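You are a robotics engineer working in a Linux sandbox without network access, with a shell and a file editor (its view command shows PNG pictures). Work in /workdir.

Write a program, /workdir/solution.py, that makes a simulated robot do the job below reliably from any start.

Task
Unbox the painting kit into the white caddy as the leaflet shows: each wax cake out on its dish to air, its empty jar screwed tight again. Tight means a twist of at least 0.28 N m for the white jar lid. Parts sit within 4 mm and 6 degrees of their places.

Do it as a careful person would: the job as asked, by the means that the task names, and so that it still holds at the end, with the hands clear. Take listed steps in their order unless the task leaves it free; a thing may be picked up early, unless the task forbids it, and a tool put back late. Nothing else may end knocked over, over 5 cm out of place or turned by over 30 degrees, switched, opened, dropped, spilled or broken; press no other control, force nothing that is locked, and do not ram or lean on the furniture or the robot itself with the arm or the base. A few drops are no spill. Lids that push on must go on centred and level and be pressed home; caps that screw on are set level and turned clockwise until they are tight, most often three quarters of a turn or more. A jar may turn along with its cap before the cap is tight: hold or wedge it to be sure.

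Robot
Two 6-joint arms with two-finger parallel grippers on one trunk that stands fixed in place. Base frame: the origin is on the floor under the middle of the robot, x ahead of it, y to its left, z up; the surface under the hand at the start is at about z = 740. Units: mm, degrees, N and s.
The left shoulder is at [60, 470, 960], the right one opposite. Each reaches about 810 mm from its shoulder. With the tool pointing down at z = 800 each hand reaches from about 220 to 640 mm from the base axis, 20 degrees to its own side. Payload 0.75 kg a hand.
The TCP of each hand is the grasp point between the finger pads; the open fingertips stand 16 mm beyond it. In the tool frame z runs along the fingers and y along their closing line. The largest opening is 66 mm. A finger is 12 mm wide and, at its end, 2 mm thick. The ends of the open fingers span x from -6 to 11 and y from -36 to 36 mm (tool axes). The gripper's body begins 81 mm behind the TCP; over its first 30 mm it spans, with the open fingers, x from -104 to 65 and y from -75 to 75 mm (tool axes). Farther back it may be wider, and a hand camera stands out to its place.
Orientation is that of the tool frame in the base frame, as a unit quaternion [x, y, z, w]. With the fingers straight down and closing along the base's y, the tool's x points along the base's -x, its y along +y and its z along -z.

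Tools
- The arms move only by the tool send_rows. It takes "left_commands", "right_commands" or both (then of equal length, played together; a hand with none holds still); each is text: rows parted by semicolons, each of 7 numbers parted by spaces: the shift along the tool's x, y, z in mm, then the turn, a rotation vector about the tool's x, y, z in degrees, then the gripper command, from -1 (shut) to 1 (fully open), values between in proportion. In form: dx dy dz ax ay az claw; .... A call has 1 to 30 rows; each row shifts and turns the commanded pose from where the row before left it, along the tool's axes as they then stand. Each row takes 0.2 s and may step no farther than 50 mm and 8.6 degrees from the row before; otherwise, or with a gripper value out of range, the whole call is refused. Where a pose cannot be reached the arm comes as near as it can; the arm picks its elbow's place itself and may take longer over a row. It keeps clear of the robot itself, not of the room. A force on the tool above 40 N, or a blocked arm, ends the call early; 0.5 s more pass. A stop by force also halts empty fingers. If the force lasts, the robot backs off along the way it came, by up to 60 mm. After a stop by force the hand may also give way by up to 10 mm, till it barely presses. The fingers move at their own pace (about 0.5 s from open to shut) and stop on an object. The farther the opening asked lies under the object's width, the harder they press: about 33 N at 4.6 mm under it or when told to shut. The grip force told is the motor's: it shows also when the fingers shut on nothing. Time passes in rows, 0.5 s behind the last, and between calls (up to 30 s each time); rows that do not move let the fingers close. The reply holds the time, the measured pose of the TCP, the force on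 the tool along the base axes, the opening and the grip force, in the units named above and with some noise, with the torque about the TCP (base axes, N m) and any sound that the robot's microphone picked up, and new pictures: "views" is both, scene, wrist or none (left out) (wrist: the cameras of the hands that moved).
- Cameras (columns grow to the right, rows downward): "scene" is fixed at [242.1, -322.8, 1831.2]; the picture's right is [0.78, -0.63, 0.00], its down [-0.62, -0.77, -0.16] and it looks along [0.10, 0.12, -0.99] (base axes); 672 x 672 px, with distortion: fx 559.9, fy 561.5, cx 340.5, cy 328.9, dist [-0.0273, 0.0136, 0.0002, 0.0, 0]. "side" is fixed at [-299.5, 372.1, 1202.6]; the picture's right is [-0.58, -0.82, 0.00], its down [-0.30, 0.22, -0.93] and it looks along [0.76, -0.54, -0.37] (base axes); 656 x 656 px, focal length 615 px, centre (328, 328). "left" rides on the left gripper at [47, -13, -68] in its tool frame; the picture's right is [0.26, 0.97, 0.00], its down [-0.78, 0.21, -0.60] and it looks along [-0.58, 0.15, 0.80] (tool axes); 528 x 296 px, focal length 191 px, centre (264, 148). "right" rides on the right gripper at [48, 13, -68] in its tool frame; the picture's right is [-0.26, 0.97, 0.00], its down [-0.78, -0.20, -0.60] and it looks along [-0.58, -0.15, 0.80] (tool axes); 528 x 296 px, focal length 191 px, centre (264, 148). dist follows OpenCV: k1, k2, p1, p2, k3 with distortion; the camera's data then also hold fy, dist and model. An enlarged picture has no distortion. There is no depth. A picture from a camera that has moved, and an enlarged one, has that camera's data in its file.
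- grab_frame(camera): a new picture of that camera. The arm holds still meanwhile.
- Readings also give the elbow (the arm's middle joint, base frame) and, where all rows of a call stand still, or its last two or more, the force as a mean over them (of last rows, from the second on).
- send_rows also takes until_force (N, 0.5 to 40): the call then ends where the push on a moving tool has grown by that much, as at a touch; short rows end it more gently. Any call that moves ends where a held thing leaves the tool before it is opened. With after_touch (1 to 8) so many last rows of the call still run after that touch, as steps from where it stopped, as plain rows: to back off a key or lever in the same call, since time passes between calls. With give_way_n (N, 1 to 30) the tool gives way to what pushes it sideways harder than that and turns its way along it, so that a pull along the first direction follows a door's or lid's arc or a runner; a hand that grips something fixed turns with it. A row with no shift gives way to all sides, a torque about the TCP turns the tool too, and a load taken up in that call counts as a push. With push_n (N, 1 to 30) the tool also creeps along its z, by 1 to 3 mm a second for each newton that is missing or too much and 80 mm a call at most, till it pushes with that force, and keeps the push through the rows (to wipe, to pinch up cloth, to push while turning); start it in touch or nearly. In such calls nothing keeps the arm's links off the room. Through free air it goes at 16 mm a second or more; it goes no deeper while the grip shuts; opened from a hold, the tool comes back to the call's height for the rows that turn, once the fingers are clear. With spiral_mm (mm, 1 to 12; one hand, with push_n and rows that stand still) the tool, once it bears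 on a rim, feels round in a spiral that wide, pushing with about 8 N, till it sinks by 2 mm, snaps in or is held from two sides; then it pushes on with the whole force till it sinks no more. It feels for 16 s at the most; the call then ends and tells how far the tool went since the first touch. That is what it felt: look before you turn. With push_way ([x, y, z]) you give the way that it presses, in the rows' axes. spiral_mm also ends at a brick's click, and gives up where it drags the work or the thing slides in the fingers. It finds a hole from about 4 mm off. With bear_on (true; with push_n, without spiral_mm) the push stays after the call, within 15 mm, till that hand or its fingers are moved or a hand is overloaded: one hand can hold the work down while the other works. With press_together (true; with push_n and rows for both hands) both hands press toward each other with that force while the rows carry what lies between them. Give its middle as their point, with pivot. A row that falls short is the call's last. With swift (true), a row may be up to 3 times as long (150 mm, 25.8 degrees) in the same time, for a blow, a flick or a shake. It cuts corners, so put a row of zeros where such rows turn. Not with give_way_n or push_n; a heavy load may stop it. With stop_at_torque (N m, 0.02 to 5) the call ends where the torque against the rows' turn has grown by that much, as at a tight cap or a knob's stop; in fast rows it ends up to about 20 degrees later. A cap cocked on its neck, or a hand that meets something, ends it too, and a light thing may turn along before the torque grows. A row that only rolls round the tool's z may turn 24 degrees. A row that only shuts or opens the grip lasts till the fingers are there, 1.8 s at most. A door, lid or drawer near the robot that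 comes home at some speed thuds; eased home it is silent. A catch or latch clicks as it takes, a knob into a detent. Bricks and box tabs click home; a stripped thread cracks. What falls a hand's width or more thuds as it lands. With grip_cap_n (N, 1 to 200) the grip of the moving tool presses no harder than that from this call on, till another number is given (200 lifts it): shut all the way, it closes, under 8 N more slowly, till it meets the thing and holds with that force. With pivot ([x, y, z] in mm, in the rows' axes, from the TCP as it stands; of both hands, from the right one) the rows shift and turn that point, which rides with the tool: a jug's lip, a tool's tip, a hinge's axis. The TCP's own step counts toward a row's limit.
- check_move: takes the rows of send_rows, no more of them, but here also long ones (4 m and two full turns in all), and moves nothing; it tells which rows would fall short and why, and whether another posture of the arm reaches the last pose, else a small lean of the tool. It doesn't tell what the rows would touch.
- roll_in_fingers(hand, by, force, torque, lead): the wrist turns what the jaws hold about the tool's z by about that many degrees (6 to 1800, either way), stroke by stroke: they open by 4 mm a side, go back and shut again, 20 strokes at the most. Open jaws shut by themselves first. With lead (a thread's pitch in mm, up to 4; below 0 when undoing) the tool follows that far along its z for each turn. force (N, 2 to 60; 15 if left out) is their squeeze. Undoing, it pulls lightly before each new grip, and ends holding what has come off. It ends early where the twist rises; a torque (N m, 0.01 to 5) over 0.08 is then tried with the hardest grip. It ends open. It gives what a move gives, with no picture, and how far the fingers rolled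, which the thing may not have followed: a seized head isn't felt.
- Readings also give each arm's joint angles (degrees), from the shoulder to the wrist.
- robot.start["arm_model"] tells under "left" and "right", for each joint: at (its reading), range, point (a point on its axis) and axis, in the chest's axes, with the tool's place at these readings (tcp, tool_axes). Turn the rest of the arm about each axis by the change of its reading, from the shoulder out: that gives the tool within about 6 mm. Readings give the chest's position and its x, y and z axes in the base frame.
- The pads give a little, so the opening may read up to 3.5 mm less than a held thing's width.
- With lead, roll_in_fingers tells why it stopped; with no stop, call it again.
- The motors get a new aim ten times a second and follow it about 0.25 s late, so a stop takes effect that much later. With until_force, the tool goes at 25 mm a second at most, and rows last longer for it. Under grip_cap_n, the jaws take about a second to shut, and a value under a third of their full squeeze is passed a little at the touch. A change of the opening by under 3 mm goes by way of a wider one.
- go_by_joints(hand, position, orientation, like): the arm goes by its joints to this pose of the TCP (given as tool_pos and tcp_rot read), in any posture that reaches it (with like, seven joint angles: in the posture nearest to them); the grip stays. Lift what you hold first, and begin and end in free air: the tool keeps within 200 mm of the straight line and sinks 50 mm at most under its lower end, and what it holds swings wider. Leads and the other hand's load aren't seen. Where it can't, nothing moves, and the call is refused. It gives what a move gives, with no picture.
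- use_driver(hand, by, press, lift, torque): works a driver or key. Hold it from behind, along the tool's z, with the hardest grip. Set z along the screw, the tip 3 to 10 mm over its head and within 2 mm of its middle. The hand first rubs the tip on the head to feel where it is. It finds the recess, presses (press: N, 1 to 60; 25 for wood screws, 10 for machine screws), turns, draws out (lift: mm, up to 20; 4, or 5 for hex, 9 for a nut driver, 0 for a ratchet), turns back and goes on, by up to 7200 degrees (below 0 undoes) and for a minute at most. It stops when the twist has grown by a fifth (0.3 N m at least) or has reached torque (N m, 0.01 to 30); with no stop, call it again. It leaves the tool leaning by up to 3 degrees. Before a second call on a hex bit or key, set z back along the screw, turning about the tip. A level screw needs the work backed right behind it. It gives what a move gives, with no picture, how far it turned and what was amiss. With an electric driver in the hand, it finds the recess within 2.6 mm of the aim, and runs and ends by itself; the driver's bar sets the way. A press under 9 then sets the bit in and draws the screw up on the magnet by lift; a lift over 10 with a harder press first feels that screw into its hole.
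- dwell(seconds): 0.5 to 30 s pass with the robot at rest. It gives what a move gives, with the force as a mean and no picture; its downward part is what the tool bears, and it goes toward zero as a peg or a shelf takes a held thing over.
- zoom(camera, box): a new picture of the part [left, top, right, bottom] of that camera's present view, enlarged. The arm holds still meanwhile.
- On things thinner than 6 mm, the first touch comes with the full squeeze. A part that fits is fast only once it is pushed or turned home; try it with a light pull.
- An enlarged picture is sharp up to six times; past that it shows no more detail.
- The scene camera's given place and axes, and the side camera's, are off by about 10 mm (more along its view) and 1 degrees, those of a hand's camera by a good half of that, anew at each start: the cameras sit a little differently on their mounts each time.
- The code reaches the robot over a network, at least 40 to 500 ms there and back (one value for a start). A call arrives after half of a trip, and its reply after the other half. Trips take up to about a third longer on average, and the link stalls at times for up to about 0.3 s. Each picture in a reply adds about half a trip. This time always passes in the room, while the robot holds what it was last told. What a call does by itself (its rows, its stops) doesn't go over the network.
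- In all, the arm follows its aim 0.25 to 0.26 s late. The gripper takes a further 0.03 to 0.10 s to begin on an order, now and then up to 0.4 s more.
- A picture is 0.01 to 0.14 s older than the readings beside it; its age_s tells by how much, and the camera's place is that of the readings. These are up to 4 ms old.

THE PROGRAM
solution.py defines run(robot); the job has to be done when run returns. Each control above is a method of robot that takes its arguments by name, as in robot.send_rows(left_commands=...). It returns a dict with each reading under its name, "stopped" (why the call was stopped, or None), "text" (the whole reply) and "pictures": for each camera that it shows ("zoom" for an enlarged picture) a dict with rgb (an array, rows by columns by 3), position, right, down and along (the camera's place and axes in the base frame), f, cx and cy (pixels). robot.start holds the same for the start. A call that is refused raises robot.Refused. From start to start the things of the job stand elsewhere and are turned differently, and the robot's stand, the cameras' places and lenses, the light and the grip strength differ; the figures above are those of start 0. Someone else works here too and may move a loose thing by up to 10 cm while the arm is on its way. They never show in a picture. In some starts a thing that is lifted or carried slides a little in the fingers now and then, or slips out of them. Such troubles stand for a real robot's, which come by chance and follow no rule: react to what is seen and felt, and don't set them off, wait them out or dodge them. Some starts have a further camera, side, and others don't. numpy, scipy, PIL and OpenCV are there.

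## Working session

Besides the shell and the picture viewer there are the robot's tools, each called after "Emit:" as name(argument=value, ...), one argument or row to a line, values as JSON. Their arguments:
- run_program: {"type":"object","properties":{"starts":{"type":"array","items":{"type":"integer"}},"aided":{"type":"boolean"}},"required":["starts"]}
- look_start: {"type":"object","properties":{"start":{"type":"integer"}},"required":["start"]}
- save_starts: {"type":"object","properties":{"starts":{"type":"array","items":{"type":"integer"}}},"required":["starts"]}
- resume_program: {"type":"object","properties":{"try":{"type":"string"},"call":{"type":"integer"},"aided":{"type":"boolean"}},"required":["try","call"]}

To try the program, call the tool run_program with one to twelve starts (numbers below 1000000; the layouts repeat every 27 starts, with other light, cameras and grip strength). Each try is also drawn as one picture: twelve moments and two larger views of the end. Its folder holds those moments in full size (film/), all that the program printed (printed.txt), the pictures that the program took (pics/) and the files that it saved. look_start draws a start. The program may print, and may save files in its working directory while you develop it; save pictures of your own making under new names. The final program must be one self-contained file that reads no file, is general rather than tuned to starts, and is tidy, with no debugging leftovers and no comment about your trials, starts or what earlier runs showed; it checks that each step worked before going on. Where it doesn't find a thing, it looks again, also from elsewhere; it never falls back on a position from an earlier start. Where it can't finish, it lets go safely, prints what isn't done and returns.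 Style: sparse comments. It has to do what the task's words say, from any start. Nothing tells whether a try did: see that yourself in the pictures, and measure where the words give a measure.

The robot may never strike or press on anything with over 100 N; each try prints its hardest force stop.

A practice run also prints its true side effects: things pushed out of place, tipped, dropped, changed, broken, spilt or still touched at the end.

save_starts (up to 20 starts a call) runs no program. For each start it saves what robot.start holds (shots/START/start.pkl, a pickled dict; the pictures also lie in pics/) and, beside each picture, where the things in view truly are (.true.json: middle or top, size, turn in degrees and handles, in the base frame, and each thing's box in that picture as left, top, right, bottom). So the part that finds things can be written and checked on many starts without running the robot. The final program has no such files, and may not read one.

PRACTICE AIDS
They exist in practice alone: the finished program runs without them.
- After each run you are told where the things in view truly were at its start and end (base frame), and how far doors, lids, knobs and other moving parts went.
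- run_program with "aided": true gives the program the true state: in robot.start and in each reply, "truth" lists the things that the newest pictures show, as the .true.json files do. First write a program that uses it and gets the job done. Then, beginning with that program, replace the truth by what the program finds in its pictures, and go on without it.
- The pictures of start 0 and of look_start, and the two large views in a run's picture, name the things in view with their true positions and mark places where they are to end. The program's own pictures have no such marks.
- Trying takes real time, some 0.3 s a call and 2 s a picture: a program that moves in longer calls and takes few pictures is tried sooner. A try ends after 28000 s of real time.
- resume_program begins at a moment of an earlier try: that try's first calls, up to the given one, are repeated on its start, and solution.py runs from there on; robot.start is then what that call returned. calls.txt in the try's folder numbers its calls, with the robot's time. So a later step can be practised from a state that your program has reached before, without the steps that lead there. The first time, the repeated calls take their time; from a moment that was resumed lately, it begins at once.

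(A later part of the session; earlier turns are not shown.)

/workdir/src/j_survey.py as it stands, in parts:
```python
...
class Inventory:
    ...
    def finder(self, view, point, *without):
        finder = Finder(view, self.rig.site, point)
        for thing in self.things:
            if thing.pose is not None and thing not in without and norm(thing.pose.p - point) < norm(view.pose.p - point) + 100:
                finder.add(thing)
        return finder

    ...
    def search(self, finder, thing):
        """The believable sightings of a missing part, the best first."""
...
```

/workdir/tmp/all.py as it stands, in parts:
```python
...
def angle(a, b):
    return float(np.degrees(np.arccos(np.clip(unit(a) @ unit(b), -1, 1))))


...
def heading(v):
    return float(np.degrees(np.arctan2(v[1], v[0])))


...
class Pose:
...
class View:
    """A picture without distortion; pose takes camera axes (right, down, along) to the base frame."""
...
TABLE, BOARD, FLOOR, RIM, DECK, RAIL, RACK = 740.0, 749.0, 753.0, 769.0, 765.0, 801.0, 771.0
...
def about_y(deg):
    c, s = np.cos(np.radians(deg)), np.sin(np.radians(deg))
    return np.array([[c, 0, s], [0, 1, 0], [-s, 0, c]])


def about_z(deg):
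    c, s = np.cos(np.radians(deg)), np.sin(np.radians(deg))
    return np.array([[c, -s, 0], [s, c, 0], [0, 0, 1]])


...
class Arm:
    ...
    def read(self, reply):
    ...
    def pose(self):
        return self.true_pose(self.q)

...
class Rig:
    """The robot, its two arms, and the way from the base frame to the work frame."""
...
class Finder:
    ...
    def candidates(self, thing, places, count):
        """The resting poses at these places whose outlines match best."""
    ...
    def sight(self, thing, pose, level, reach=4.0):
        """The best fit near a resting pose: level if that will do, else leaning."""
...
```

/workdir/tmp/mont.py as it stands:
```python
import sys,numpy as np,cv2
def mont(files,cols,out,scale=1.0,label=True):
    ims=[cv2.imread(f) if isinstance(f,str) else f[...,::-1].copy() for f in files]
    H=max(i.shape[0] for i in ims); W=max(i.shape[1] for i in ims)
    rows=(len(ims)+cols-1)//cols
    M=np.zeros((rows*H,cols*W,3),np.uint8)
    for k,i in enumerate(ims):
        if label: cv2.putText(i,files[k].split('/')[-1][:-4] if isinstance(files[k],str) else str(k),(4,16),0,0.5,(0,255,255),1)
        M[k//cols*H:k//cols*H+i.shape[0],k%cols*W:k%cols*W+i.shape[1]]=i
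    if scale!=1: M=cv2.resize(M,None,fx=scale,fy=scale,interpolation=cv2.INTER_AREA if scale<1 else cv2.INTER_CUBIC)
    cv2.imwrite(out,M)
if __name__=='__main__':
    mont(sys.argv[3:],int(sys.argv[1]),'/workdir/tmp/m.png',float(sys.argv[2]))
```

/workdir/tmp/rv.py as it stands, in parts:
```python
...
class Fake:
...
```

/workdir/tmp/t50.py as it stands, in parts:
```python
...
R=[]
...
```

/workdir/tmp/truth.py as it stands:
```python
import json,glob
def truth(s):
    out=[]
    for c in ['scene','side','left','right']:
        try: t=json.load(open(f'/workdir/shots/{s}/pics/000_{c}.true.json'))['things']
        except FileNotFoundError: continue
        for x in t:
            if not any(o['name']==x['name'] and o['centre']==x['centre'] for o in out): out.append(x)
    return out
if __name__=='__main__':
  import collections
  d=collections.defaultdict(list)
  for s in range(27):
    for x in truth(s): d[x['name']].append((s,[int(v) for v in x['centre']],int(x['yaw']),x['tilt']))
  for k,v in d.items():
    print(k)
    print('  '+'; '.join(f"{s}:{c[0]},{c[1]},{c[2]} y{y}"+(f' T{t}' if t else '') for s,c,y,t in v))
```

```bash
cd /workdir; sed -n 1,75p runs/037_start171/out.txt | cut -c1-260; echo; grep -B14 -A8 "ease False" runs/037_start180/out.txt | cut -c1-900
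```

```text
SURVEY 11 t 6.3 C [420. -55.   0.] []
     pink wax cake [-103.12  329.26  758.  ] tilt 0.0 err [-0.12  0.26  0.  ] true tilt 0 yaw -90.0  
     blue wax cake [-113.1   235.85  758.  ] tilt 0.0 err [-0.1  -0.15 -0.  ] true tilt 0 yaw -91.0  
     jar [154.96 301.85 759.76] tilt 14.2 err [-0.4  -0.13  0.3 ] true tilt 15 yaw -71.0  
     jar None  
     lilac tray [-50.82 330.17 761.02] tilt 0.1 err [0.18 0.17 0.02] true tilt 0 yaw -77.0  
     lilac tray [ 59.98 282.   761.02] tilt 0.1 err [-0.02  0.    0.02] true tilt 0 yaw -90.0  
     pink tube [ 164.95 -259.89  767.  ] tilt 0.0 err [-0.05  0.11 -0.  ] true tilt 0 yaw 41.0  
     blue tube [ 148.95 -373.81  766.99] tilt 0.0 err [-0.05  0.19 -0.01] true tilt 0 yaw 149.0  
     pink pen [ -43.12 -227.43  777.41] tilt 90.0 err [-0.12  0.57 -0.59] true tilt 90 yaw 90.0  
     blue pen [ -43.17 -337.49  777.4 ] tilt 90.0 err [-0.17  0.51 -0.6 ] true tilt 90 yaw 90.0  
     tweezers [ -42.96 -282.08  773.5 ] tilt 90.0 err [ 0.04 -0.08 -0.5 ] true tilt 90 yaw 90.0  
TRANSFER 11 t 6.3 real 116 pink wax cake left 12 12 [-103.12  329.26  758.  ] -> [-61.  36. 766.] final 0+0 q [ 30.  24. 120.  13.  44.  41.] [  60.   49.   68.   -8.   53. -146.]
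  grip 13 (40,) 40.0 F [-2.5  2.6  0.6]
  grip 15 (66.0,) 66.1 F [ 2.3 -3.   2.2]
  look 17 left  [ 1.66 -7.13  0.25 -1.58 -2.22 -0.14] F [ 2.3 -3.   2.2]
  look 19 left  [-0.32  0.29 -0.24 -0.11 -0.01 -0.19] F [ 4.3 -6.4 -0.7]
  look 21 left  [ 0.76 -0.18  0.32 -0.04  0.   -0.08] F [ 4.1 -2.  -3.1]
  seek pink wax cake q 0.96 shown 1.00 tint 1.00 [-102.74  329.07  758.06] tilt 0.0 err [0.26 0.07 0.06] true tilt 0 yaw -90.0 
  settle [-0.9   0.49 -0.24] -> [-0.9   0.49 -0.24  0.07  0.32 -0.15] 0.8 in 0 F [ 0.2 -0.8  1.7]
  settle [ 0.03 -0.01  0.12] -> [ 0.03 -0.01  0.12 -0.11  0.13  0.12] 0.1 in 0 F [-0.5  0.7  1.8]
  look 24 left  [-0.01 -0.16 -0.1  -0.01  0.01 -0.03] F [-0.5  0.7  1.8]
  settle [0.1  0.4  0.15] -> [ 0.1   0.4   0.15 -0.13  0.14  0.16] 0.3 in 0 F [-0.5  0.7  1.8]
  grip 25 (0, 5) 27.7 F [ 0.3 -0.6  2.5]
  look 29 left  [-1.11 -0.87  0.25 -0.07  0.   -0.05] F [-2.9  4.6  0.7]
  hold q 0.80 shown 0.60 d [-0.01  0.07  0.08 -0.01  0.02  0.  ] w 27.9 [-63.7   35.62 792.96] tilt 0.3 err [-0.7   0.62 -1.04] true tilt 0 yaw 38.0
  look 31 left  [-0.42  0.01 -0.23 -0.    0.01 -0.04] F [ 0.8 -0.4  1.4]
  hold q 0.71 shown 0.42 d [ 0.05  0.07 -0.04  0.    0.01  0.  ] w 27.9 [-61.48  36.83 775.82] tilt 0.3 err [-0.48 -0.17 -1.18] true tilt 0 yaw 38.0
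  ease True (np.float64(1.3632646231785657), 1.5, np.float64(0.5725711417349976)) (-0.1 0.8 7.4 F0) (-0.8 1.1 3.3 F1) (-0.4 0.3 1.0 F1) (0.8 0.4 0.3 F1)
  settle [-0.77 -0.39  0.22] -> [-0.77 -0.39  0.22  0.12  0.2  -0.09] 0.3 in 0 F [-0.1  1.5  1.1]
  grip 35 (41,) 40.9 F [-2.   2.2  1.5]
  look 37 left  [ 0.39  0.1   0.38  0.03 -0.03  0.09] F [ 0.  -1.1 -3. ]
  seek pink wax cake q 0.96 shown 0.95 tint 1.00 [-59.37  36.13 765.98] tilt 0.0 err [-0.37  0.13 -0.02] true tilt 0 yaw 38.0 
  => placed [1.64 0.02 0.  ]
TRANSFER 37 t 83.3 real 185 blue wax cake left 24 24 [-113.1   235.85  758.  ] -> [-61. -36. 766.] final 0+1 q [ 55.  39.  93. -12.  72. -25.] [  64.   55.   58.  -13.   48. -148.]
  look 39 left  [ 0.11 -0.25 -0.36 -0.17  0.1  -0.09] F [-1.5  0.3  8.2]
  seek blue wax cake q 0.96 shown 1.00 tint 0.76 [-113.02  236.03  757.97] tilt 0.0 err [-0.02  0.03 -0.03] true tilt 0 yaw -91.0 
   ! 42 send_rows ['stopped in row 9 (left hand): the force on the tool passed its limit at 40 N (the readings are from after the stop); the commanded pose is now the measured one']
   ! 45 send_rows ['stopped in row 9 (left hand): the force on the tool passed its limit at 40 N (the readings are from after the stop); the commanded pose is now the measured one']
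  settle [  1.97  16.07 -19.91] -> [  0.51  16.31 -19.76   2.15   2.73   1.24] 12.8 in 7 F [ 0.3 -4.5  5.2]
   ! 48 send_rows ['stopped in row 10 (left hand): the force on the tool passed its limit at 40 N (the readings are from after the stop); the commanded pose is now the measured one']
TROUBLE 50 Trouble the left hand was stopped
  grip 51 (50.9,) 50.9 F [ 0.1 -1.2 -0.5]
SURVEY 60 t 114.6 C [420. -55.   0.] [('left carton', array([-23.78, 283.88,   0.  ]))]
     pink wax cake [-59.37  36.13 765.98] tilt 0.0 err [-0.37  0.13 -0.02] true tilt 0 yaw 38.0 placed 
     blue wax cake [-112.01  237.79  758.04] tilt 0.1 err [-0.01 -0.21  0.04] true tilt 0 yaw -91.0  
     jar [154.96 301.85 759.76] tilt 14.2 err [-0.4  -0.13  0.3 ] true tilt 15 yaw -71.0  
     jar None  
     lilac tray [-49.58 331.99 761.18] tilt 0.1 err [ 0.42 -0.01  0.18] true tilt 0 yaw -77.0  
     lilac tray [ 61.1  283.68 761.19] tilt 0.2 err [ 0.1  -0.32  0.19] true tilt 0 yaw -90.0  
     pink tube [ 164.95 -259.89  767.  ] tilt 0.0 err [-0.05  0.11 -0.  ] true tilt 0 yaw 41.0  
     blue tube [ 148.95 -373.81  766.99] tilt 0.0 err [-0.05  0.19 -0.01] true tilt 0 yaw 149.0  
     pink pen [ -43.12 -227.43  777.41] tilt 90.0 err [-0.12  0.57 -0.59] true tilt 90 yaw 90.0  
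     blue pen [ -43.17 -337.49  777.4 ] tilt 90.0 err [-0.17  0.51 -0.6 ] true tilt 90 yaw 90.0  
     tweezers [ -42.96 -282.08  773.5 ] tilt 90.0 err [ 0.04 -0.08 -0.5 ] true tilt 90 yaw 90.0  
TRANSFER 60 t 114.6 real 270 blue wax cake left 24 24 [-112.01  237.79  758.04] -> [-61. -36. 766.] final 0+1 q [ 55.  39.  95. -13.  70. -27.] [  64.   55.   58.  -13.   48. -148.]
  look 62 left  [-0.45  0.43  0.21  0.04 -0.03  0.04] F [-7.2  4.  14.6]
  seek blue wax cake q 0.96 shown 1.00 tint 0.91 [-111.77  238.04  758.04] tilt 0.1 err [0.23 0.04 0.04] true tilt 0 yaw -91.0 
   ! 63 send_rows ['stopped in row 4 (left hand): the force on the tool passed its limit at 40 N (the readings are from after the stop); the commanded pose is now the measured one']
TROUBLE 65 Trouble the left hand was stopped
SURVEY 74 t 148.4 C [420. -55.   0.] [('left carton', array([-20.48, 284.21,   0.  ]))]
     pink wax cake [-59.37  36.13 765.98] tilt 0.0 err [-0.37  0.13 -0.02] true tilt 0 yaw 38.0 placed 
     blue wax cake [-108.86  237.92  758.02] tilt 0.2 err [ 0.14 -0.08  0.02] true tilt 0 yaw -91.0  
     jar [154.96 301.85 759.76] tilt 14.2 err [-0.4  -0.13  0.3 ] true tilt 15 yaw -71.0  
     jar [-64.1  231.04 773.86] tilt 82.6 err [0.41 0.   0.67] true tilt 83 yaw -92.0  
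     lilac tray [-46.6  332.22 761.26] tilt 0.2 err [0.4  0.22 0.26] true tilt 0 yaw -77.0  
     lilac tray [ 64.44 284.17 761.02] tilt 0.1 err [0.44 0.17 0.02] true tilt 0 yaw -90.0  
     pink tube [ 164.95 -259.89  767.  ] tilt 0.0 err [-0.05  0.11 -0.  ] true tilt 0 yaw 41.0  
     blue tube [ 148.95 -373.81  766.99] tilt 0.0 err [-0.05  0.19 -0.01] true tilt 0 yaw 149.0  
     pink pen [ -43.12 -227.43  777.41] tilt 90.0 err [-0.12  0.57 -0.59] true tilt 90 yaw 90.0  
     blue pen [ -43.17 -337.49  777.4 ] tilt 90.0 err [-0.17  0.51 -0.6 ] true tilt 90 yaw 90.0  
     tweezers [ -42.96 -282.08  773.5 ] tilt 90.0 err [ 0.04 -0.08 -0.5 ] true tilt 90 yaw 90.0  
TRANSFER 74 t 148.4 real 324 blue wax cake left 24 24 [-108.86  237.92  758.02] -> [-61. -36. 766.] final 0+1 q [ 60.  30. 112. -32.  49. -57.] [  64.   55.   58.  -13.   48. -148.]
  look 76 left  [ 0.42 -0.05 -0.04 -0.06 -0.03 -0.12] F [-1.1  2.4  1.6]
  seek blue wax cake q 0.96 shown 1.00 tint 0.62 [-108.63  238.32  758.12] tilt 0.2 err [0.37 0.32 0.12] true tilt 0 yaw -91.0 

     blue pen [ -43.19 -337.55  777.4 ] tilt 90.0 err [-0.19  0.45 -0.6 ] true tilt 90 yaw 90.0  
     tweezers [ -43.02 -282.12  773.5 ] tilt 90.0 err [-0.02 -0.12 -0.5 ] true tilt 90 yaw 90.0  
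TRANSFER 273 t 435.2 real 685 pink tube right 52 52 [  80.94 -254.78  780.01] -> [ 61.73 105.63 803.  ] final 0+1 q [-6. 55. 65. 50. 86. 52.] [ 54.  52.  67. -62.  38. -90.]
  look 276 right  [-0.54 -0.08  0.11  0.03 -0.1   0.21] F [-7.7  1.4  1.8]
  seek pink tube q 0.91 shown 1.00 tint 1.00 [  81.31 -254.72  779.89] tilt 0.0 err [ 0.31  0.28 -0.11] true tilt 0 yaw 76.0 
  settle [0.51 0.91 0.67] -> [ 0.51  0.91  0.67  0.34 -0.36  0.36] 0.8 in 0 F [-6.   0.3  2.1]
  settle [-0.33  0.9  -0.01] -> [-0.33  0.9  -0.01  0.18  0.17  0.08] 0.5 in 0 F [-3.7  1.   1.9]
  look 279 right  [ 0.15 -0.22  0.21  0.03 -0.16  0.04] F [-3.7  1.   1.9]
  settle [-0.75  1.39 -0.59] -> [-0.41 -0.6   0.22  0.06 -0.03  0.06] 0.7 in 2 F [-1.5  0.1  1.1]
  grip 282 (0, 30) 23.7 F [ 1.5 -1.4  3.1]
  look 286 right  [-0.75 -0.46 -0.58 -0.04 -0.04 -0.11] F [-2.7 -4.3  1.5]
  hold q 0.77 shown 0.49 d [-2.17 -0.06  1.11 -0.01 -0.02  0.01] w 23.7 [ 58.18 102.91 838.16] tilt 1.4 err [-1.82 -0.09  0.16] true tilt 3 yaw -19.0
  look 288 right  [ 0.14  0.02  0.03 -0.01 -0.08 -0.  ] F [-3.9 -6.1  1.3]
  hold q 0.73 shown 0.47 d [ 0.03 -0.03 -0.06 -0.01 -0.01 -0.01] w 23.7 [ 60.12 106.13 832.87] tilt 0.4 err [-1.88  0.13 -0.13] true tilt 3 yaw -19.0
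  ease False (24.7, 0.8, 10.373999999999999) (-2.0 0.4 29.5 F0) (0.1 -0.2 28.8 F1) (1.0 0.2 29.1 F1) (-0.7 2.4 27.0 F2) (-0.3 1.6 25.8 F2) (-0.2 -0.3 25.4 F2) (-0.1 -0.2 25.3 F1) (-0.1 -0.6 23.9 F3) (0.5 -0.2 23.7 F4) (1.2 0.2 23.8 F6) (1.3 0.2 23.7 F8)
   ! 299 send_rows ['the right tool went since the first touch: [-1.0, 1.1, -24.7]', 'stopped in row 1 (right hand): it sank and bears again, or is held from two sides; the commanded pose is now the measured one']
  FELT 8 [ -0.77   1.04 -24.29   0.71   0.11  -0.2 ] [-1.2 -0.4  0.2]
  ease True (24.7, 0.8, 10.373999999999999) (0.5 1.9 -0.6 F0)
  grip 301 (37,) 36.7 F [ 0.3  0.7 -0.5]
  look 303 right  [-0.85 -0.33  0.2   0.02 -0.04 -0.05] F [ 2.8  4.9 -2.8]
  seek pink tube q 0.83 shown 0.57 tint 0.80 [ 62.18 106.18 802.99] tilt 0.1 err [-0.82 -0.82 -0.01] true tilt 0 yaw -18.0 
  => placed [0.71 0.01 0.06]
TRANSFER 303 t 488.7 real 753 blue tube right 0 -0 [-160.88 -107.93  776.  ] -> [  62.78 -104.36  803.  ] final 0+0 q [ 45.  19. 118.   3.  43.  39.] [  28.   44.   65.    3.   70. -142.]
```

```bash
cd /workdir; grep -B6 -A8 "out of reach" runs/037_start184/out.txt | cut -c1-330 | head -50; grep -A3 "^TRANSFER" runs/037_start186/out.txt | grep TRANSFER | cut -c1-220
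```

```text
  hold q 0.93 shown 0.72 d [-0.57  0.07  0.07  0.01  0.08 -0.  ] w 41.5 [-135.94  171.58 1105.64] tilt 61.2 err [ 0.06 -1.74  1.92] true tilt 61 yaw 178.0
  inside None [0.0, 0.0] [92.2  85.78 72.58] q [ 43.  -1.  94.  40.  54. -79.] [ 50.  29. 104. -36. -81.  14.]
  settle [-0.62  6.84  6.12] -> [ 0.06  0.09  1.74  0.31  0.   -0.  ] 0.9 in 1 F [-2.3 -4.1  1. ]
  settle [-0.56 -0.1   0.72] -> [-0.56 -0.1   0.72  0.3   0.03 -0.06] 0.7 in 0 F [-2.6 -2.8  1.3]
  grip 148 (0, 200) 36.4 F [-3.2 -4.7  1.7]
  strain True w 36.4 [(15.1, 0.02, 0.04), (15.8, 0.19, 0.19), (16.5, 0.4, 0.27), (16.8, 0.46, 0.33), (16.8, 0.44, 0.33), (16.9, 0.48, 0.36)]
   ! 154 send_rows ["right hand out of reach, approached as far as the arm can: row 1 (row 1: the arm can't take that pose from this posture; short by 0.0 mm and 4.0 degrees)"]
  grip 154 (56,) 56.5 F [0.8 0.5 0. ]
  look 163 left  [ 0.07 -0.15  0.15  0.04  0.09 -0.09] F [-3.8  4.3 -0.4]
  hold q 0.84 shown 0.70 d [ 0.13  0.04 -0.06  0.03  0.    0.  ] w 41.5 [-63.39 105.17 805.1 ] tilt 0.2 err [-0.39  0.18 -1.4 ] true tilt 1 yaw 20.0
  look 165 left  [-0.08 -0.13  0.12  0.02  0.02 -0.03] F [-1.8  2.6  1. ]
  hold q 0.92 shown 0.70 d [-0.06  0.06  0.05  0.02  0.04 -0.  ] w 41.5 [-62.74 107.23 785.2 ] tilt 0.5 err [ 0.25  0.24 -1.3 ] true tilt 0 yaw 21.0
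  ease True (7.7, 0.7, 1.232) (-1.7 2.5 12.3 F0) (-0.4 0.8 11.0 F1) (-0.4 0.6 8.7 F1) (-0.0 -0.8 8.2 F1) (0.2 -0.4 8.0 F0) (0.3 -0.3 7.8 F2) (0.6 -0.7 6.9 F1) (0.5 -0.1 5.3 F1) (0.2 0.5 3.9 F1) (-0.5 1.1 0.1 F2)
  grip 175 (55,) 54.6 F [-6.   6.5  0.8]
  look 177 left  [ 0.09  0.1   0.15 -0.01  0.02  0.01] F [ 0.8 -0.5 -3.6]
--
  hold q 0.77 shown 0.70 d [ 0.71  0.    0.1  -0.01 -0.03 -0.01] w 41.2 [-137.37  172.36 1107.26] tilt 61.9 err [ 0.63 -0.96  1.55] true tilt 62 yaw 32.0
  inside None [0.0, 0.0] [101.54  94.47  80.75] q [ 51.  -3.  93.  16.  49. -78.] [ 50.  29. 104. -37. -80.  -7.]
  settle [-0.46  6.29  5.47] -> [ 0.02 -0.35  0.01 -0.05 -0.08  0.24] 0.2 in 1 F [-2.4 -2.5 -0.1]
  settle [-0.76 -0.6   1.12] -> [-0.76 -0.6   1.12  0.06 -0.12  0.22] 1.0 in 0 F [-2.3 -4.9  0.3]
  grip 197 (0, 200) 36.6 F [-2.4 -3.3  0.4]
  strain True w 36.6 [(-6.5, 0.04, 0.04), (-6.0, 0.19, 0.11), (-5.1, 0.4, 0.28), (-4.8, 0.45, 0.28), (-4.2, 0.5, 0.41)]
   ! 202 send_rows ["right hand out of reach, approached as far as the arm can: row 1 (row 1: the arm can't take that pose from this posture; short by 0.0 mm and 4.0 degrees)"]
  grip 202 (56,) 55.6 F [ 0.  -0.8  0.1]
  look 210 left  [ 0.33 -0.19  0.12 -0.04 -0.01 -0.  ] F [-2.5  6.   0.9]
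  hold q 0.92 shown 0.70 d [ 0.06 -0.02  0.11 -0.01 -0.01 -0.  ] w 41.2 [-139.23   30.74  787.26] tilt 0.5 err [-0.24 -0.26 -1.24] true tilt 0 yaw -42.0
  look 212 left  [-0.07 -0.16  0.18 -0.05  0.   -0.04] F [-0.5  0.6  1.8]
  hold q 0.92 shown 0.70 d [-0.01 -0.02  0.03 -0.01 -0.01 -0.  ] w 41.2 [-139.21   31.51  768.56] tilt 0.6 err [-0.22 -0.48 -0.94] true tilt 1 yaw -42.0
  ease True (-0.3, 2.0, 8.0) (-2.2 1.8 3.6 F0) (0.2 -0.6 3.1 F2) (0.8 -0.4 1.8 F2) (-0.0 0.8 -1.0 F2)
  grip 216 (55,) 55.4 F [-1.7  4.3  1. ]
  look 218 left  [-0.06  0.24 -0.05 -0.01  0.01  0.04] F [-0.6 -0.6 -3.3]
TRANSFER 11 t 6.0 real 115 pink wax cake left 12 12 [-104.96  329.89  758.  ] -> [-61.  36. 766.] final 0+1 q [ 38.  28. 112. -12.  48. -40.] [ 53.  53.  60.   7.  57. 149.]
TRANSFER 38 t 76.9 real 185 blue wax cake left 0 0 [-104.99  233.92  758.  ] -> [-137.   60.  754.]  1+0 q [ 43.  31. 104.   3.  44. 135.] [ 59.  50.  68.   3.  62. 139.]
TRANSFER 56 t 104.8 real 217 blue wax cake right 12 12 [-136.74   59.27  753.92] -> [-61. -36. 766.] final 0+0 q [  64.   46.   76.  -10.   48. -136.] [  52.   40.   85.  -13.   48. -120.]
TRANSFER 92 t 152.7 real 296 jar left 12 12 [-118.93  196.77  768.51] -> [-61.  105.  772.5] final 0+0 q [ 53.  36.  92.  -8.  59. -47.] [  53.   44.   75.   -9.   54. -119.]
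TRANSFER 137 t 224.7 real 409 jar left 46 46 [-109.97  271.75  768.51] -> [ -61.  -105.   772.5] final 0+2 q [29. 53. 73. 22. 96. 22.] [  63.   62.   51.  -23.   23. -146.]
TRANSFER 191 t 313.0 real 544 lilac tray left 25 25 [ 55.91 329.93 761.09] -> [ -1.  62. 768.] final 0+1 q [ 31.  55.  61. -21.  75. -60.] [ 43.  50.  68.  28.  46. 119.]
TRANSFER 211 t 345.2 real 587 lilac tray left 15 15 [-20.37 282.   761.08] -> [-137.   30.  757.]  0+0 q [ 37.  42.  84. -11.  63. -46.] [ 57.  46.  76.  14.  45. 141.]
TRANSFER 229 t 382.3 real 626 lilac tray right 0 0 [-137.05   31.16  757.09] -> [ -1. -62. 768.] final 0+0 q [ 60.  45.  76.   4.  59. -29.] [ 41.  46.  71.   4.  62. -47.]
TRANSFER 261 t 422.6 real 677 pink tube right 46 46 [154.93 -90.99 767.  ] -> [ 65. 105. 803.] final 0+1 q [ 38.  53.  69. -55.  35. -94.] [  51.   55.   57.  -31.   28. -132.]
TRANSFER 283 t 451.8 real 746 blue tube right 28 28 [ 161.73 -221.11  752.5 ] -> [-137.   -60.   761.5]  0+0 q [  20.   48.   78.  -15.   28. -147.] [ 38.  34. 106.  48.  41.  71.]
TRANSFER 304 t 515.6 real 804 blue tube right -30 60 [-141.81  -62.6   761.48] -> [  65. -105.  803.] final 3+1 q [ 64.  48.  77. -19.  76. 140.] [ 51.  56.  64. -59.  77. -62.]
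TRANSFER 337 t 555.8 real 859 pink pen right -31 60 [ -43.13 -227.35  777.39] -> [ 65.  52. 817.] final 5+1 q [ 39.  24. 123. -60.  29.  93.] [ 57.  58.  61. -70.  50. -75.]
TRANSFER 365 t 595.1 real 913 blue pen right -45 45 [ -43.12 -337.47  777.39] -> [ 65. -52. 817.] final 7+0 q [ 18.  21. 146.  29. -33.  -7.] [ 50.  49.  69. -49.  57. -80.]
TRANSFER 407 t 646.4 real 1000 tweezers right -45 45 [ -42.97 -281.92  773.5 ] -> [ 65.   0. 817.] final 8+0 q [ 30.  23. 142.  46. -33. -14.] [ 51.  48.  71. -50.  43. -93.]
```

```bash
cd /workdir; cat tmp/t2.py | head -60; cat tmp/t19.py | head -50; python3 - <<'EOF'
import pickle,cv2,numpy as np
K=pickle.load(open('runs/037_start171/keep.pkl','rb'))
ims=[]
for n in range(3):
    k=K[f'survey{n}']; im=cv2.imdecode(k['img'],1)
    ims.append(cv2.resize(im[600:880,450:760],None,fx=1.6,fy=1.6,interpolation=cv2.INTER_CUBIC))
cv2.imwrite('tmp/m.png',np.hstack(ims)[...,::-1])
EOF
```

```text
exec(open('/workdir/tmp/lib.py').read())
from truth import truth
def true_things(T,C):
    out=[]
    lids=[t for t in T if 'lid' in t['name']]
    for t in T:
        n=t['name']; c=np.array(t['centre'])-C; col=n.split()[0]
        R=about_z(t['yaw'])@about_y(t['tilt'])
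        if 'cake' in n: th=Cake(col)
        elif n=='wax jar':
            th=Jar(); 
            if t['tilt'] and lids:
                l=min(lids,key=lambda l:norm(np.array(l['centre'])-t['centre'])); d=np.array(l['centre'])-t['centre']; R=about_z(heading(d))@about_y(t['tilt'])
            c=c+R[:,2]*1.5
        elif 'tray' in n: th=Tray()
        elif 'tube' in n: th=Tube(col)
        elif 'pen' in n: th=Pen(col); R=about_y(-90)
        elif 'tweez' in n: th=Tweezers(); R=about_y(-90)
        else: continue
        th.pose=Pose(c,R); th.t=t; out.append(th)
    return out
def survey_truth(d):
    s=int(d.split('start')[1]); K=pickle.load(open(d+'/keep.pkl','rb'))
    return true_things(K['truth'][1] if 'truth' in K else truth(s%27),caddy_of(s))
def crop(v,th,pose=None,k=3,r=60,ok=None,e=None):
    pose=pose or th.pose
    u=v.project(pose.p).astype(int); e=th.outline(pose.inv()(v.pose.p)).moved(pose) if e is None else e
    import copy; w=copy.copy(v); a=np.clip(u-r,0,v.size.astype(int)-2*r); w.img=v.img[a[1]:a[1]+2*r,a[0]:a[0]+2*r]; w.c=v.c-a
    return draw(w,e,ok=ok,k=k)
if __name__=='__main__':
  ims=[]
  for s in (30,32,43):
    d=f'runs/012_start{s}'; v=mosaic_of(d)
    T=survey_truth(d)
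    for th in T:
        if s==30 or isinstance(th,(Tube,Jar)) and th.t['tilt']==0 or isinstance(th,Tray) and s==32: ims.append(crop(v,th,r=120 if th.half>50 else 90 if isinstance(th,Tray) else 60,k=1.5 if th.half>50 else 2 if isinstance(th,Tray) else 3))
  mont(ims[:20],5,'tmp/m.png')
# replay seek / check_hold: t19.py RUN n n ...
exec(open('/workdir/tmp/rv.py').read().split("if __name__")[0])
class A: pass
def rehold(L,n,margin=0.3):
    v,inv,e=view_at(L,n); th=inv.things[e['load']]; a=A(); a.load=th; a.hold=Pose(*e['hold']); a.width=a.held_width=e['width']
    h=Handler(inv.rig,inv); inv.look=lambda arm:v; b=a.hold; h.check_hold(a,margin); return th,h.last_hold,a.hold.minus(b)
if __name__=='__main__' and sys.argv[0].endswith('t19.py'):
  for a in sys.argv[1:]:
    if 'start' in a: L=log(a); continue
    n=int(a); v,inv,e=view_at(L,n); th=inv.things[e['sights'][0][0]]
    if e['load'] is not None:
        th,s,d=rehold(L,n); print(n,th.name,'hold q %.2f ev %.0f'%(s.quality,s.evidence),d)
    else:
        r=inv.recheck(th,v); s=inv.seek(th,v,40); print(n,th.name,'re %.2f t %.2f seek %.2f'%(r.quality,r.tint,s.quality),s.pose.p,'tilt %.0f'%angle(s.pose.R[:,2],Z))
```

View /workdir/tmp/m.png

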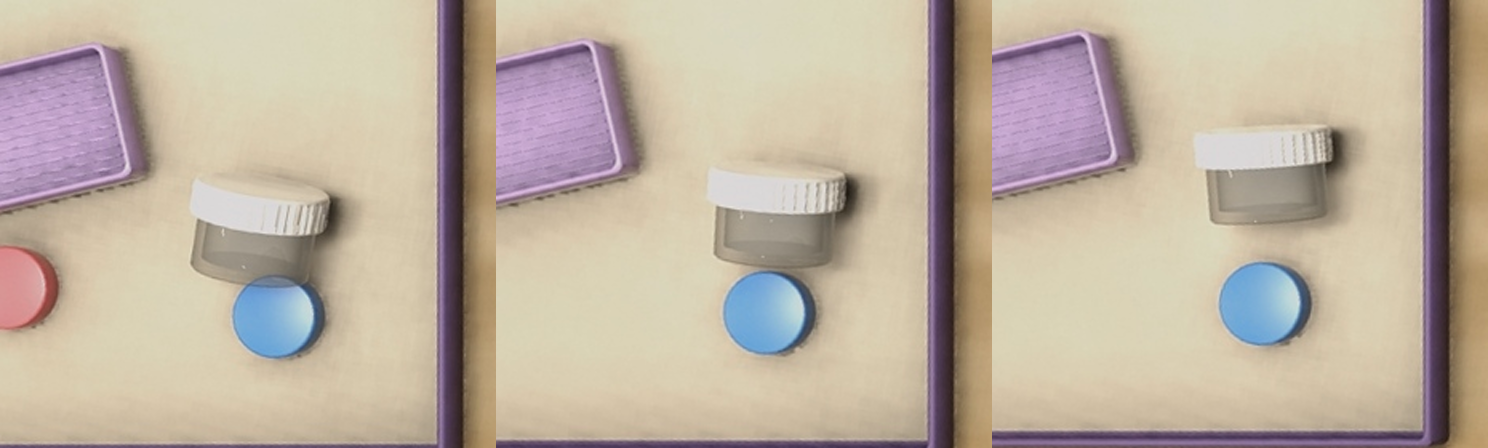

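```bash
cd /workdir; cat tmp/lib.py | head -70; cat tmp/rv.py; grep -n "keep.pkl" tmp/*.py | head -20
```

```text
import glob,pickle
src=''.join(open(f).read() for f in sorted(glob.glob('/workdir/src/[a-y]_*.py')))
exec(compile(src,'/workdir/tmp/all.py','exec'),globals())
open('/workdir/tmp/all.py','w').write(src)
import sys; sys.path.insert(0,'/workdir/tmp')
from mont import mont
np.set_printoptions(suppress=True,linewidth=200,precision=2)
def draw(v,e,pose=None,ok=None,k=1,im=None):
    if im is None:
        im=np.clip(v.img,0,255).astype(np.uint8); im=cv2.resize(im,None,fx=k,fy=k,interpolation=cv2.INTER_CUBIC)
    uv=(v.project(e.p if hasattr(e,'p') else e,pose)+0.5)*k-0.5
    for i,u in enumerate(uv):
        if np.abs(u).max()<5000: cv2.circle(im,tuple(int(round(a*16)) for a in u),14,(0,255,0) if ok is None or ok[i] else (255,0,0),-1,cv2.LINE_AA,4)
    return im
def caddy_of(s):
    from truth import truth
    C=np.array([t for t in truth(s%27) if 'tweez' in t['name']][0]['centre'])+[43,282,0]; C=np.round((C-[20,-5,0])/50)*50+[20,-5,0]; C[2]=0
    return C
def mosaic_of(d):
    K=pickle.load(open(d+'/keep.pkl','rb')); R=K['pose'][1]
    v=View(dict(rgb=K['img'],f=K['f'],cx=K['c'][0]+.5,cy=K['c'][1]+.5,position=K['pose'][0],right=R[:,0],down=R[:,1],along=R[:,2])); v.hidden=K['hidden'].astype(np.float32)
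    return v
def u8(img): return np.clip(img,0,255).astype(np.uint8)
def show(im,name='m'): cv2.imwrite(f'/workdir/tmp/{name}.png',np.ascontiguousarray(u8(im)[...,::-1]))
# replay helpers: log(d), view_at(L,n) -> (view, inv)
exec(open('/workdir/tmp/lib.py').read())
class Fake:
    def __init__(s): s.start=pickle.load(open('/workdir/shots/0/start.pkl','rb'))
def log(d): return pickle.load(open(glob.glob('/workdir/runs/'+d+'*')[0]+'/log.pkl','rb'))
def view_at(L,n):
    e=L[n-1]; v=View(list(e['r']['pictures'].values())[0],e['gain']); v.pose=Pose(*e['cam']); v.tool=Pose(*e['tool']); v.hidden=finger_mask(v,v.tool,e['width'])
    rig=Rig(Fake()); inv=Inventory(rig); rig.from_base=Pose((-470,100,0))
    for t,(p,l) in zip(inv.things,e['things']): t.pose=p and Pose(*p); t.level=l
    for k,p in e['site'].items(): rig.site.poses[k]=Pose(*p)
    v.caddy=rig.site.poses["caddy"]; v.shade=1.0
    return v,inv,e
def overlay(L,n,k=2,site=False):
    v,inv,e=view_at(L,n); im=draw(v,np.zeros((0,3)),k=k)
    for i,p in e.get('sights',[]):
        p=Pose(*p); th=inv.things[i]; draw(v,th.outline(p.inv()(v.pose.p)).moved(p),k=k,im=im)
    if site: ed=inv.rig.site.edges(v); draw(v,ed,k=k,im=im,ok=np.zeros(len(ed),bool))
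    cv2.putText(im,str(n),(5,20),0,0.7,(255,255,0),2)
    return im
if __name__=='__main__' and len(sys.argv)>2 and sys.argv[0].endswith('rv.py'):
    ims=[]
    for a in sys.argv[1:]:
        if 'start' in a: L=log(a)
        else: ims.append(overlay(L,int(a.rstrip('s')),1.5 if len(sys.argv)<7 else 1,a.endswith('s')))
    mont(ims,2 if len(ims)<5 else 3,'/workdir/tmp/m.png')
tmp/lib.py:20:    K=pickle.load(open(d+'/keep.pkl','rb')); R=K['pose'][1]
tmp/restitch.py:3:    K=pickle.load(open(d+'/keep.pkl','rb')); L=pickle.load(open(d+'/log.pkl','rb')); W=Pose(*K['to_work'])
tmp/restitch.py:12:    K.update(img=u8(v.img),hidden=v.hidden>0,f=v.f,c=v.c,pose=(v.pose.p,v.pose.R)); pickle.dump(K,open(d+'/keep.pkl','wb')); print(d,len(pics),f.x,f.share)
tmp/t14.py:3:    K=pickle.load(open(glob.glob('/workdir/runs/'+d+'*')[0]+'/keep.pkl','rb'))
tmp/t2.py:23:    s=int(d.split('start')[1]); K=pickle.load(open(d+'/keep.pkl','rb'))
tmp/t50.py:4:    try: K=pickle.load(open(d+'/keep.pkl','rb'))
tmp/t67.py:4:    K=pickle.load(open('runs/'+d+'/keep.pkl','rb'))['survey0']
```

```bash
cd /workdir; cat src/b_edges.py
```

```text
# ---------------------------------------------------------------- pictures and edge fitting

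WHITE = vec(225, 225, 220)
WOOD = vec(190, 155, 100)
CREAM = vec(215, 200, 175)
PURPLE = vec(85, 58, 110)
LILAC = vec(175, 135, 195)
BLACK = vec(35, 35, 35)
SHADE = vec(140, 140, 135)
GREEN = vec(175, 190, 185)
RING = {"pink": vec(240, 140, 185), "blue": vec(65, 105, 205)}
PLASTIC = {"pink": vec(235, 115, 165), "blue": vec(35, 85, 200)}
WAX = {"pink": vec(240, 110, 115), "blue": vec(70, 140, 215)}
HUE = "hue"
FINE, ROUGH, CREASE = 1, 2, 3


class View:
    """A picture without distortion; pose takes camera axes (right, down, along) to the base frame."""

    def __init__(self, pic, gain=1.0):
        rgb = np.ascontiguousarray(pic["rgb"])
        self.f, self.c = float(pic["f"]), vec(pic["cx"] - 0.5, pic["cy"] - 0.5)
        if pic.get("dist") is not None:
            K = np.array([[self.f, 0, self.c[0]], [0, pic.get("fy", self.f), self.c[1]], [0, 0, 1]])
            square = K.copy()
            square[1, 1] = self.f
            rgb = cv2.undistort(rgb, K, np.asarray(pic["dist"], float), None, square)
        self.img = rgb * np.float32(gain)
        self.size = vec(rgb.shape[1], rgb.shape[0])
        u, _, vt = np.linalg.svd(np.stack([pic["right"], pic["down"], pic["along"]], 1))
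        self.told = Pose(pic["position"], u @ vt)
        self.pose = self.told
        self.hidden = np.zeros(rgb.shape[:2], np.float32)
        self.chroma, self.shade, self.caddy = None, 0.0, Pose()

    def tint(self, thing, uv=None):
        """How much the picture looks like a part in colour, everywhere or at some points."""
        self.chroma = self.chroma or chroma(self.img)
        return thing.tint(*(c if uv is None else self.sample(uv, c) for c in self.chroma), self.shade).astype(np.float32)

    def project(self, points, pose=None):
        pose = pose or self.pose
        d = (np.asarray(points, float) - pose.p) @ pose.R
        return d[..., :2] / np.maximum(d[..., 2:], 1e-3) * self.f + self.c

    def inside(self, uv, margin=3):
        return ((uv > margin) & (uv < self.size - 1 - margin)).all(-1)

    def open_at(self, uv):
        return self.inside(uv, 4) & (self.sample(uv, self.hidden) < 0.5)

    def sample(self, uv, img=None):
        uv = np.clip(np.asarray(uv), -1e4, 1e4).astype(np.float32)
        img = self.img if img is None else img
        grid = np.resize(uv, (uv.size // 2048 + 1, min(uv.size // 2 + 1, 1024), 2))
        out = cv2.remap(img, grid, None, cv2.INTER_LINEAR, borderMode=cv2.BORDER_REPLICATE)
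        return out.reshape(-1, *img.shape[2:])[:uv.size // 2].reshape(uv.shape[:-1] + img.shape[2:])

    def scale(self, point):
        """Pixels per millimetre at a point."""
        return self.f / max((np.asarray(point) - self.pose.p) @ self.pose.R[:, 2], 1.0)


class Edges:
    """Points on edges, with tangent t, outward direction n and the step in log colour along n."""

    def __init__(self, p, t, n, step, tag=0):
        self.p = np.asarray(p, float).reshape(-1, 3)
        self.t, self.n, self.step = (np.broadcast_to(a, self.p.shape).astype(float) for a in (t, n, step))
        self.tag = np.broadcast_to(tag, len(self.p)).copy()

    def __len__(self):
        return len(self.p)

    def __getitem__(self, k):
        return Edges(self.p[k], self.t[k], self.n[k], self.step[k], self.tag[k])

    def __add__(self, other):
        return join([self, other])

    def moved(self, pose):
        return Edges(pose(self.p), self.t @ pose.R.T, self.n @ pose.R.T, self.step, self.tag)


def join(parts):
    return Edges(*(np.concatenate([getattr(e, k) for e in parts]) for k in ("p", "t", "n", "step", "tag")))


def contrast(inner, outer):
    """Colour step across an edge. With no outer colour any step will do; with HUE, light and shade don't count."""
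    if outer is HUE:
        step = contrast(inner, vec(195, 188, 172))
        return step - step.mean()
    return np.zeros(3) if outer is None else np.log((outer + 10) / (inner + 10))


def circle(centre, radius, inner, outer, count=32, tag=0, axis=Z):
    u, v = across(axis)
    a = np.arange(count)[:, None] * 2 * np.pi / count
    n = np.cos(a) * u + np.sin(a) * v
    return Edges(np.asarray(centre) + radius * n, np.cross(unit(axis), n), n, contrast(inner, outer), tag)


def segment(a, b, out, inner, outer, count, tag=0):
    a, b = np.asarray(a, float), np.asarray(b, float)
    s = (np.arange(count)[:, None] + 1.0) / (count + 1)
    return Edges(a + s * (b - a), unit(b - a), out, contrast(inner, outer), tag)


def rectangle(centre, hx, hy, inner, outer, gap=5.0, tag=0, trim=0.0):
    parts = []
    for out, along, reach, half in ((X, Y, hx, hy), (-X, Y, hx, hy), (Y, X, hy, hx), (-Y, X, hy, hx)):
        mid, half = np.asarray(centre) + out * reach, half - trim
        parts.append(segment(mid - along * half, mid + along * half, out, inner, outer, max(3, int(2 * half / gap)), tag))
    return join(parts)


def image_normals(view, e, pose=None):
    uv = view.project(e.p, pose)
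    t = unit(view.project(e.p + 0.2 * e.t, pose) - uv)
    n = np.stack([t[:, 1], -t[:, 0]], 1)
    n *= np.where(((view.project(e.p + 0.2 * e.n, pose) - uv) * n).sum(1) < 0, -1, 1)[:, None]
    return uv, t, n


def match_edges(view, e, reach, pose=None):
    """For each model edge point, the best edge across it: image point, normal, weight, and whether it is in view."""
    uv, t, n = image_normals(view, e, pose)
    s = np.arange(-np.ceil(reach) - 3, np.ceil(reach) + 3.01, 0.5)
    line = uv[:, None] + s[None, :, None] * n[:, None]
    profile = sum(view.sample(line + k * t[:, None]) for k in (-1, 0, 1)) / 3
    level = np.log(profile + 10)
    step = level[:, 6:] - level[:, :-6]
    want = unit(e.step)[:, None]
    along = (step * want).sum(2)
    rest = step - along[..., None] * want
    size = np.linalg.norm(e.step, axis=1)[:, None]
    by_hue = (np.abs(e.step.sum(1, keepdims=True)) < 1e-6) & (size > 0)
    stray = np.linalg.norm(rest - np.where(by_hue, 1.0, 0.6)[..., None] * rest.mean(2, keepdims=True), axis=2)
    rise = profile[:, 5:-1] - profile[:, 1:-5]
    sharp = by_hue * (rise * want).sum(2) + np.where(by_hue, 0.4 * np.maximum(want[..., 0] - 0.2, 0), 1.0) * np.linalg.norm(rise, axis=2)
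    free = np.linalg.norm(step, axis=2)
    score = np.where(size > 0, np.minimum(along, 1.3 * size) - np.where(by_hue, 0.25, 0.7) * stray, np.minimum(free, 0.5))
    peak = np.zeros_like(sharp, bool)
    peak[:, 1:-1] = (sharp[:, 1:-1] >= sharp[:, :-2]) & (sharp[:, 1:-1] > sharp[:, 2:])
    s = s[3:-3]
    peak &= np.abs(s) <= reach + 0.5
    peak &= view.sample(line[:, 3:-3], view.hidden) < 0.5
    rated = np.where(peak, score * (1 - 0.5 * (s / (reach + 1)) ** 2), -1)
    k, rows = np.clip(rated.argmax(1), 1, len(s) - 2), np.arange(len(e))
    a, b, c = sharp[rows, k - 1], sharp[rows, k], sharp[rows, k + 1]
    offset = s[k] + 0.5 * np.clip(0.5 * (a - c) / np.minimum(a - 2 * b + c, -1e-6), -1, 1)
    seen = view.open_at(uv)
    weight = np.clip(score[rows, k] / np.maximum(0.4 * size[:, 0], 0.12), 0, 1) * (rated[rows, k] > 0.05) * seen
    return uv + offset[:, None] * n, n, weight, seen


class Fit:
    """Result of fit_edges: parameters, their covariance, and the share of the edges in view that were found."""

    def __init__(self, x, cov, found, seen, tags):
        self.x, self.cov, self.found, self.seen, self.tags = x, cov, found, seen, tags
        self.count = int(found.sum())
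        self.share = self.count / max(seen.sum(), 1)


def fit_edges(scene, x, spread, reaches=(6, 4, 2.5, 2), prior=None, noise=1.2):
    """Adjusts x till the edges lie on those of the pictures; scene(x) lists (view, edges, camera pose, in sight)."""
    x = np.array(x, float)
    centre = x.copy() if prior is None else np.asarray(prior, float)
    spread = np.asarray(spread, float)
    pull = np.diag(spread ** -2.0) if spread.ndim == 1 else np.linalg.inv(spread)

    def points(x):
        return np.concatenate([v.project(e.p, pose) for v, e, pose, _ in scene(x)])

    for reach in reaches:
        now = scene(x)
        found = [match_edges(v, e, reach, pose) for v, e, pose, _ in now]
        target, n, weight, seen = (np.concatenate(a) for a in zip(*found))
        sight = np.concatenate([np.broadcast_to(s, len(e)) for _, e, _, s in now])
        tags = np.concatenate([e.tag for _, e, _, _ in now])
        slack = np.where(tags == ROUGH, 1.8, 1.0)
        weight, seen, uv = weight * sight, seen & sight, points(x)
        J = np.stack([((points(x + 0.02 * d) - uv) * n).sum(1) / 0.02 for d in np.eye(len(x))], 1)
        gap = ((target - uv) * n).sum(1)
        dx = np.zeros(len(x))
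        for width in np.geomspace(reach, max(0.2 * reach, 0.6), 6):
            w = weight / (1 + ((gap - J @ dx) / (width * slack)) ** 2) ** 2 / (noise * slack) ** 2
            info = J.T @ (J * w[:, None]) + pull
            dx = np.linalg.solve(info, J.T @ (w * gap) + pull @ (centre - x))
        x = x + dx
    return Fit(x, np.linalg.inv(info), (weight > 0.3) & (np.abs(gap - J @ dx) < 1.2 * slack), seen, tags)
```

```bash
cd /workdir; for d in runs/0[23]*; do f=$d/out.txt; [ -f $f ] && grep -q "^SURVEY" $f && echo "$(basename $d) L$(( ${d##*start} % 27 )): $(grep -m1 -A11 '^SURVEY' $f | grep 'None' | tr -s ' ' | tr '\n' ',')"; done | grep None; ls -d runs/0[23]* | wc -l; cat tmp/t50.py | head -30
cat > tmp/t72.py <<'EOF'
# detector scores on saved surveys: t72.py RUN survey# thing-index
exec(open('/workdir/tmp/rv.py').read().split("if __name__")[0])
def survey_view(d,n):
    k=pickle.load(open(glob.glob('/workdir/runs/'+d+'*')[0]+'/keep.pkl','rb'))[f'survey{n}']; img=cv2.imdecode(k['img'],1); R=k['pose'][1]
    v=View(dict(rgb=img,f=k['f'],cx=k['c'][0]+.5,cy=k['c'][1]+.5,position=k['pose'][0],right=R[:,0],down=R[:,1],along=R[:,2]))
    v.hidden=np.unpackbits(k['hidden'])[:img.shape[0]*img.shape[1]].reshape(img.shape[:2]).astype(np.float32)
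    rig=Rig(Fake()); inv=Inventory(rig); rig.from_base=Pose((-420,55,0))
    for t,(p,l) in zip(inv.things,k['things']): t.pose=p and Pose(*p); t.level=l
    inv.planner.foreign=k['foreign']
    return v,inv,k
if __name__=='__main__' and sys.argv[0].endswith('t72.py'):
  ims=[]
  for n in (0,1,2):
    v,inv,k=survey_view('037_start171',n); th=inv.things[3]; th.pose=None
    f=inv.finder(v,DECK*Z); 
    print(n,[(c.p.round().tolist(),round(angle(c.R[:,2],Z)),round(heading(c.R[:,2]))) for c,_ in f.candidates(th,inv.zones[0],10)])
    S=f.search(th,inv.zones[0]); print([(round(float(s.quality),2),round(float(s.share),2),round(float(s.tint),2),s.pose.p.round().tolist(),round(angle(s.pose.R[:,2],Z))) for s in S])
    if n==0:
        s=f.sight(th,Pose((-83.5,237.6,773.3),about_z(-15)@about_y(82.5)),True); print('true',s.quality,s.share,s.tint,s.pose.p)
EOF
python3 tmp/t72.py
```

```text
020_start29 L2:  blue wax cake None ,
022_start29 L2:  blue wax cake None ,
024_start29 L2:  blue wax cake None ,
025_start29 L2:  blue wax cake None ,
026_start29 L2:  blue wax cake None ,
029_start55 L1:  pink wax cake None ,
029_start56 L2:  blue wax cake None ,
029_start58 L4:  pink wax cake None ,
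030_start29 L2:  blue wax cake None ,
030_start55 L1:  pink wax cake None ,
030_start56 L2:  blue wax cake None ,
030_start61 L7:  pink wax cake None ,
031_start55 L1:  pink wax cake None ,
031_start56 L2:  blue wax cake None ,
031_start61 L7:  pink wax cake None ,
032_start55 L1:  pink wax cake None ,
032_start56 L2:  blue wax cake None ,
032_start61 L7:  pink wax cake None ,
033_start81 L0:  lilac tray None ,
033_start83 L2:  blue wax cake None ,
033_start85 L4:  pink wax cake None ,
037_start171 L9:  jar None ,
037_start191 L2:  blue wax cake None ,
037_start193 L4:  pink wax cake None ,
111
exec(open('/workdir/tmp/lib.py').read())
R=[]
for d in sorted(glob.glob('runs/02[6-9]*')+glob.glob('runs/033*')):
    try: K=pickle.load(open(d+'/keep.pkl','rb'))
    except Exception as e: continue
    for k,v in K.items():
        if not k.startswith('survey'): continue
        for p,l in v['things'][4:6]:
            if p is None: continue
            P=Pose(*p)
            g=min(Tray().goals(Site()),key=lambda g:norm(g.p-P.p))
            if norm(g.p-P.p)<5: R.append((*misplacement(Tray(),P,g).round(2),d[5:],k))
print(len(R))
for j in (0,2):
    R.sort(key=lambda r:-r[j]); [print(r) for r in R[:8]]; print()
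0 [([58.0, -122.0, 816.0], 0, 0), ([58.0, -120.0, 822.0], 20, -120), ([90.0, 185.0, 774.0], 20, 180), ([55.0, -130.0, 822.0], 20, 90), ([-148.0, 188.0, 774.0], 20, -30), ([-25.0, -272.0, 774.0], 83, 0), ([88.0, 175.0, 790.0], 20, -150), ([-38.0, -260.0, 774.0], 20, 150), ([-25.0, -328.0, 774.0], 83, 0), ([38.0, -90.0, 786.0], 83, 0)]
[(0.49, 0.68, 1.0, [38.0, -90.0, 786.0], 82), (0.49, 0.49, 0.75, [57.0, -119.0, 817.0], 0), (0.46, 0.58, 1.0, [-22.0, -270.0, 773.0], 88), (0.33, 0.39, 1.0, [-24.0, -328.0, 774.0], 83), (0.32, 0.42, 1.0, [89.0, 180.0, 791.0], 27), (0.29, 0.4, 0.99, [-144.0, 187.0, 774.0], 20)]
true 0.798705501618124 0.798705501618124 1.0 [-83.42 237.64 773.3 ]
1 [([55.0, -125.0, 816.0], 0, 0), ([58.0, -120.0, 822.0], 20, -120), ([55.0, -125.0, 822.0], 20, 120), ([-25.0, -272.0, 774.0], 83, 0), ([90.0, 185.0, 774.0], 20, 180), ([-35.0, -258.0, 774.0], 20, 180), ([60.0, -280.0, 774.0], 83, 0), ([-82.0, 225.0, 774.0], 20, -90), ([38.0, -85.0, 786.0], 83, 0), ([38.0, -112.0, 786.0], 83, 0)]
[(0.5, 0.5, 0.97, [61.0, -281.0, 774.0], 82), (0.44, 0.63, 1.0, [38.0, -85.0, 786.0], 82), (0.42, 0.55, 1.0, [-23.0, -271.0, 780.0], 90), (0.4, 0.4, 0.82, [57.0, -125.0, 816.0], 0), (0.33, 0.43, 0.88, [91.0, 186.0, 775.0], 22), (0.26, 0.36, 1.0, [-77.0, 228.0, 775.0], 22), (-0.04, 0.69, 0.0, [38.0, -113.0, 786.0], 82)]
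2 [([-65.0, 230.0, 774.0], 83, 0), ([55.0, -125.0, 816.0], 0, 0), ([58.0, -120.0, 822.0], 20, -120), ([55.0, -125.0, 822.0], 20, 120), ([-25.0, -272.0, 774.0], 83, 0), ([-65.0, 225.0, 774.0], 20, -60), ([98.0, 190.0, 774.0], 20, -150), ([95.0, 185.0, 774.0], 20, 150), ([60.0, -280.0, 774.0], 83, 0), ([-38.0, -258.0, 774.0], 20, 180)]
[(0.87, 0.87, 1.0, [-64.0, 231.0, 774.0], 83), (0.51, 0.51, 0.94, [61.0, -281.0, 774.0], 82), (0.44, 0.54, 0.75, [57.0, -121.0, 820.0], 11), (0.37, 0.48, 0.98, [95.0, 187.0, 774.0], 17), (0.37, 0.4, 1.0, [-25.0, -271.0, 774.0], 83)]
```

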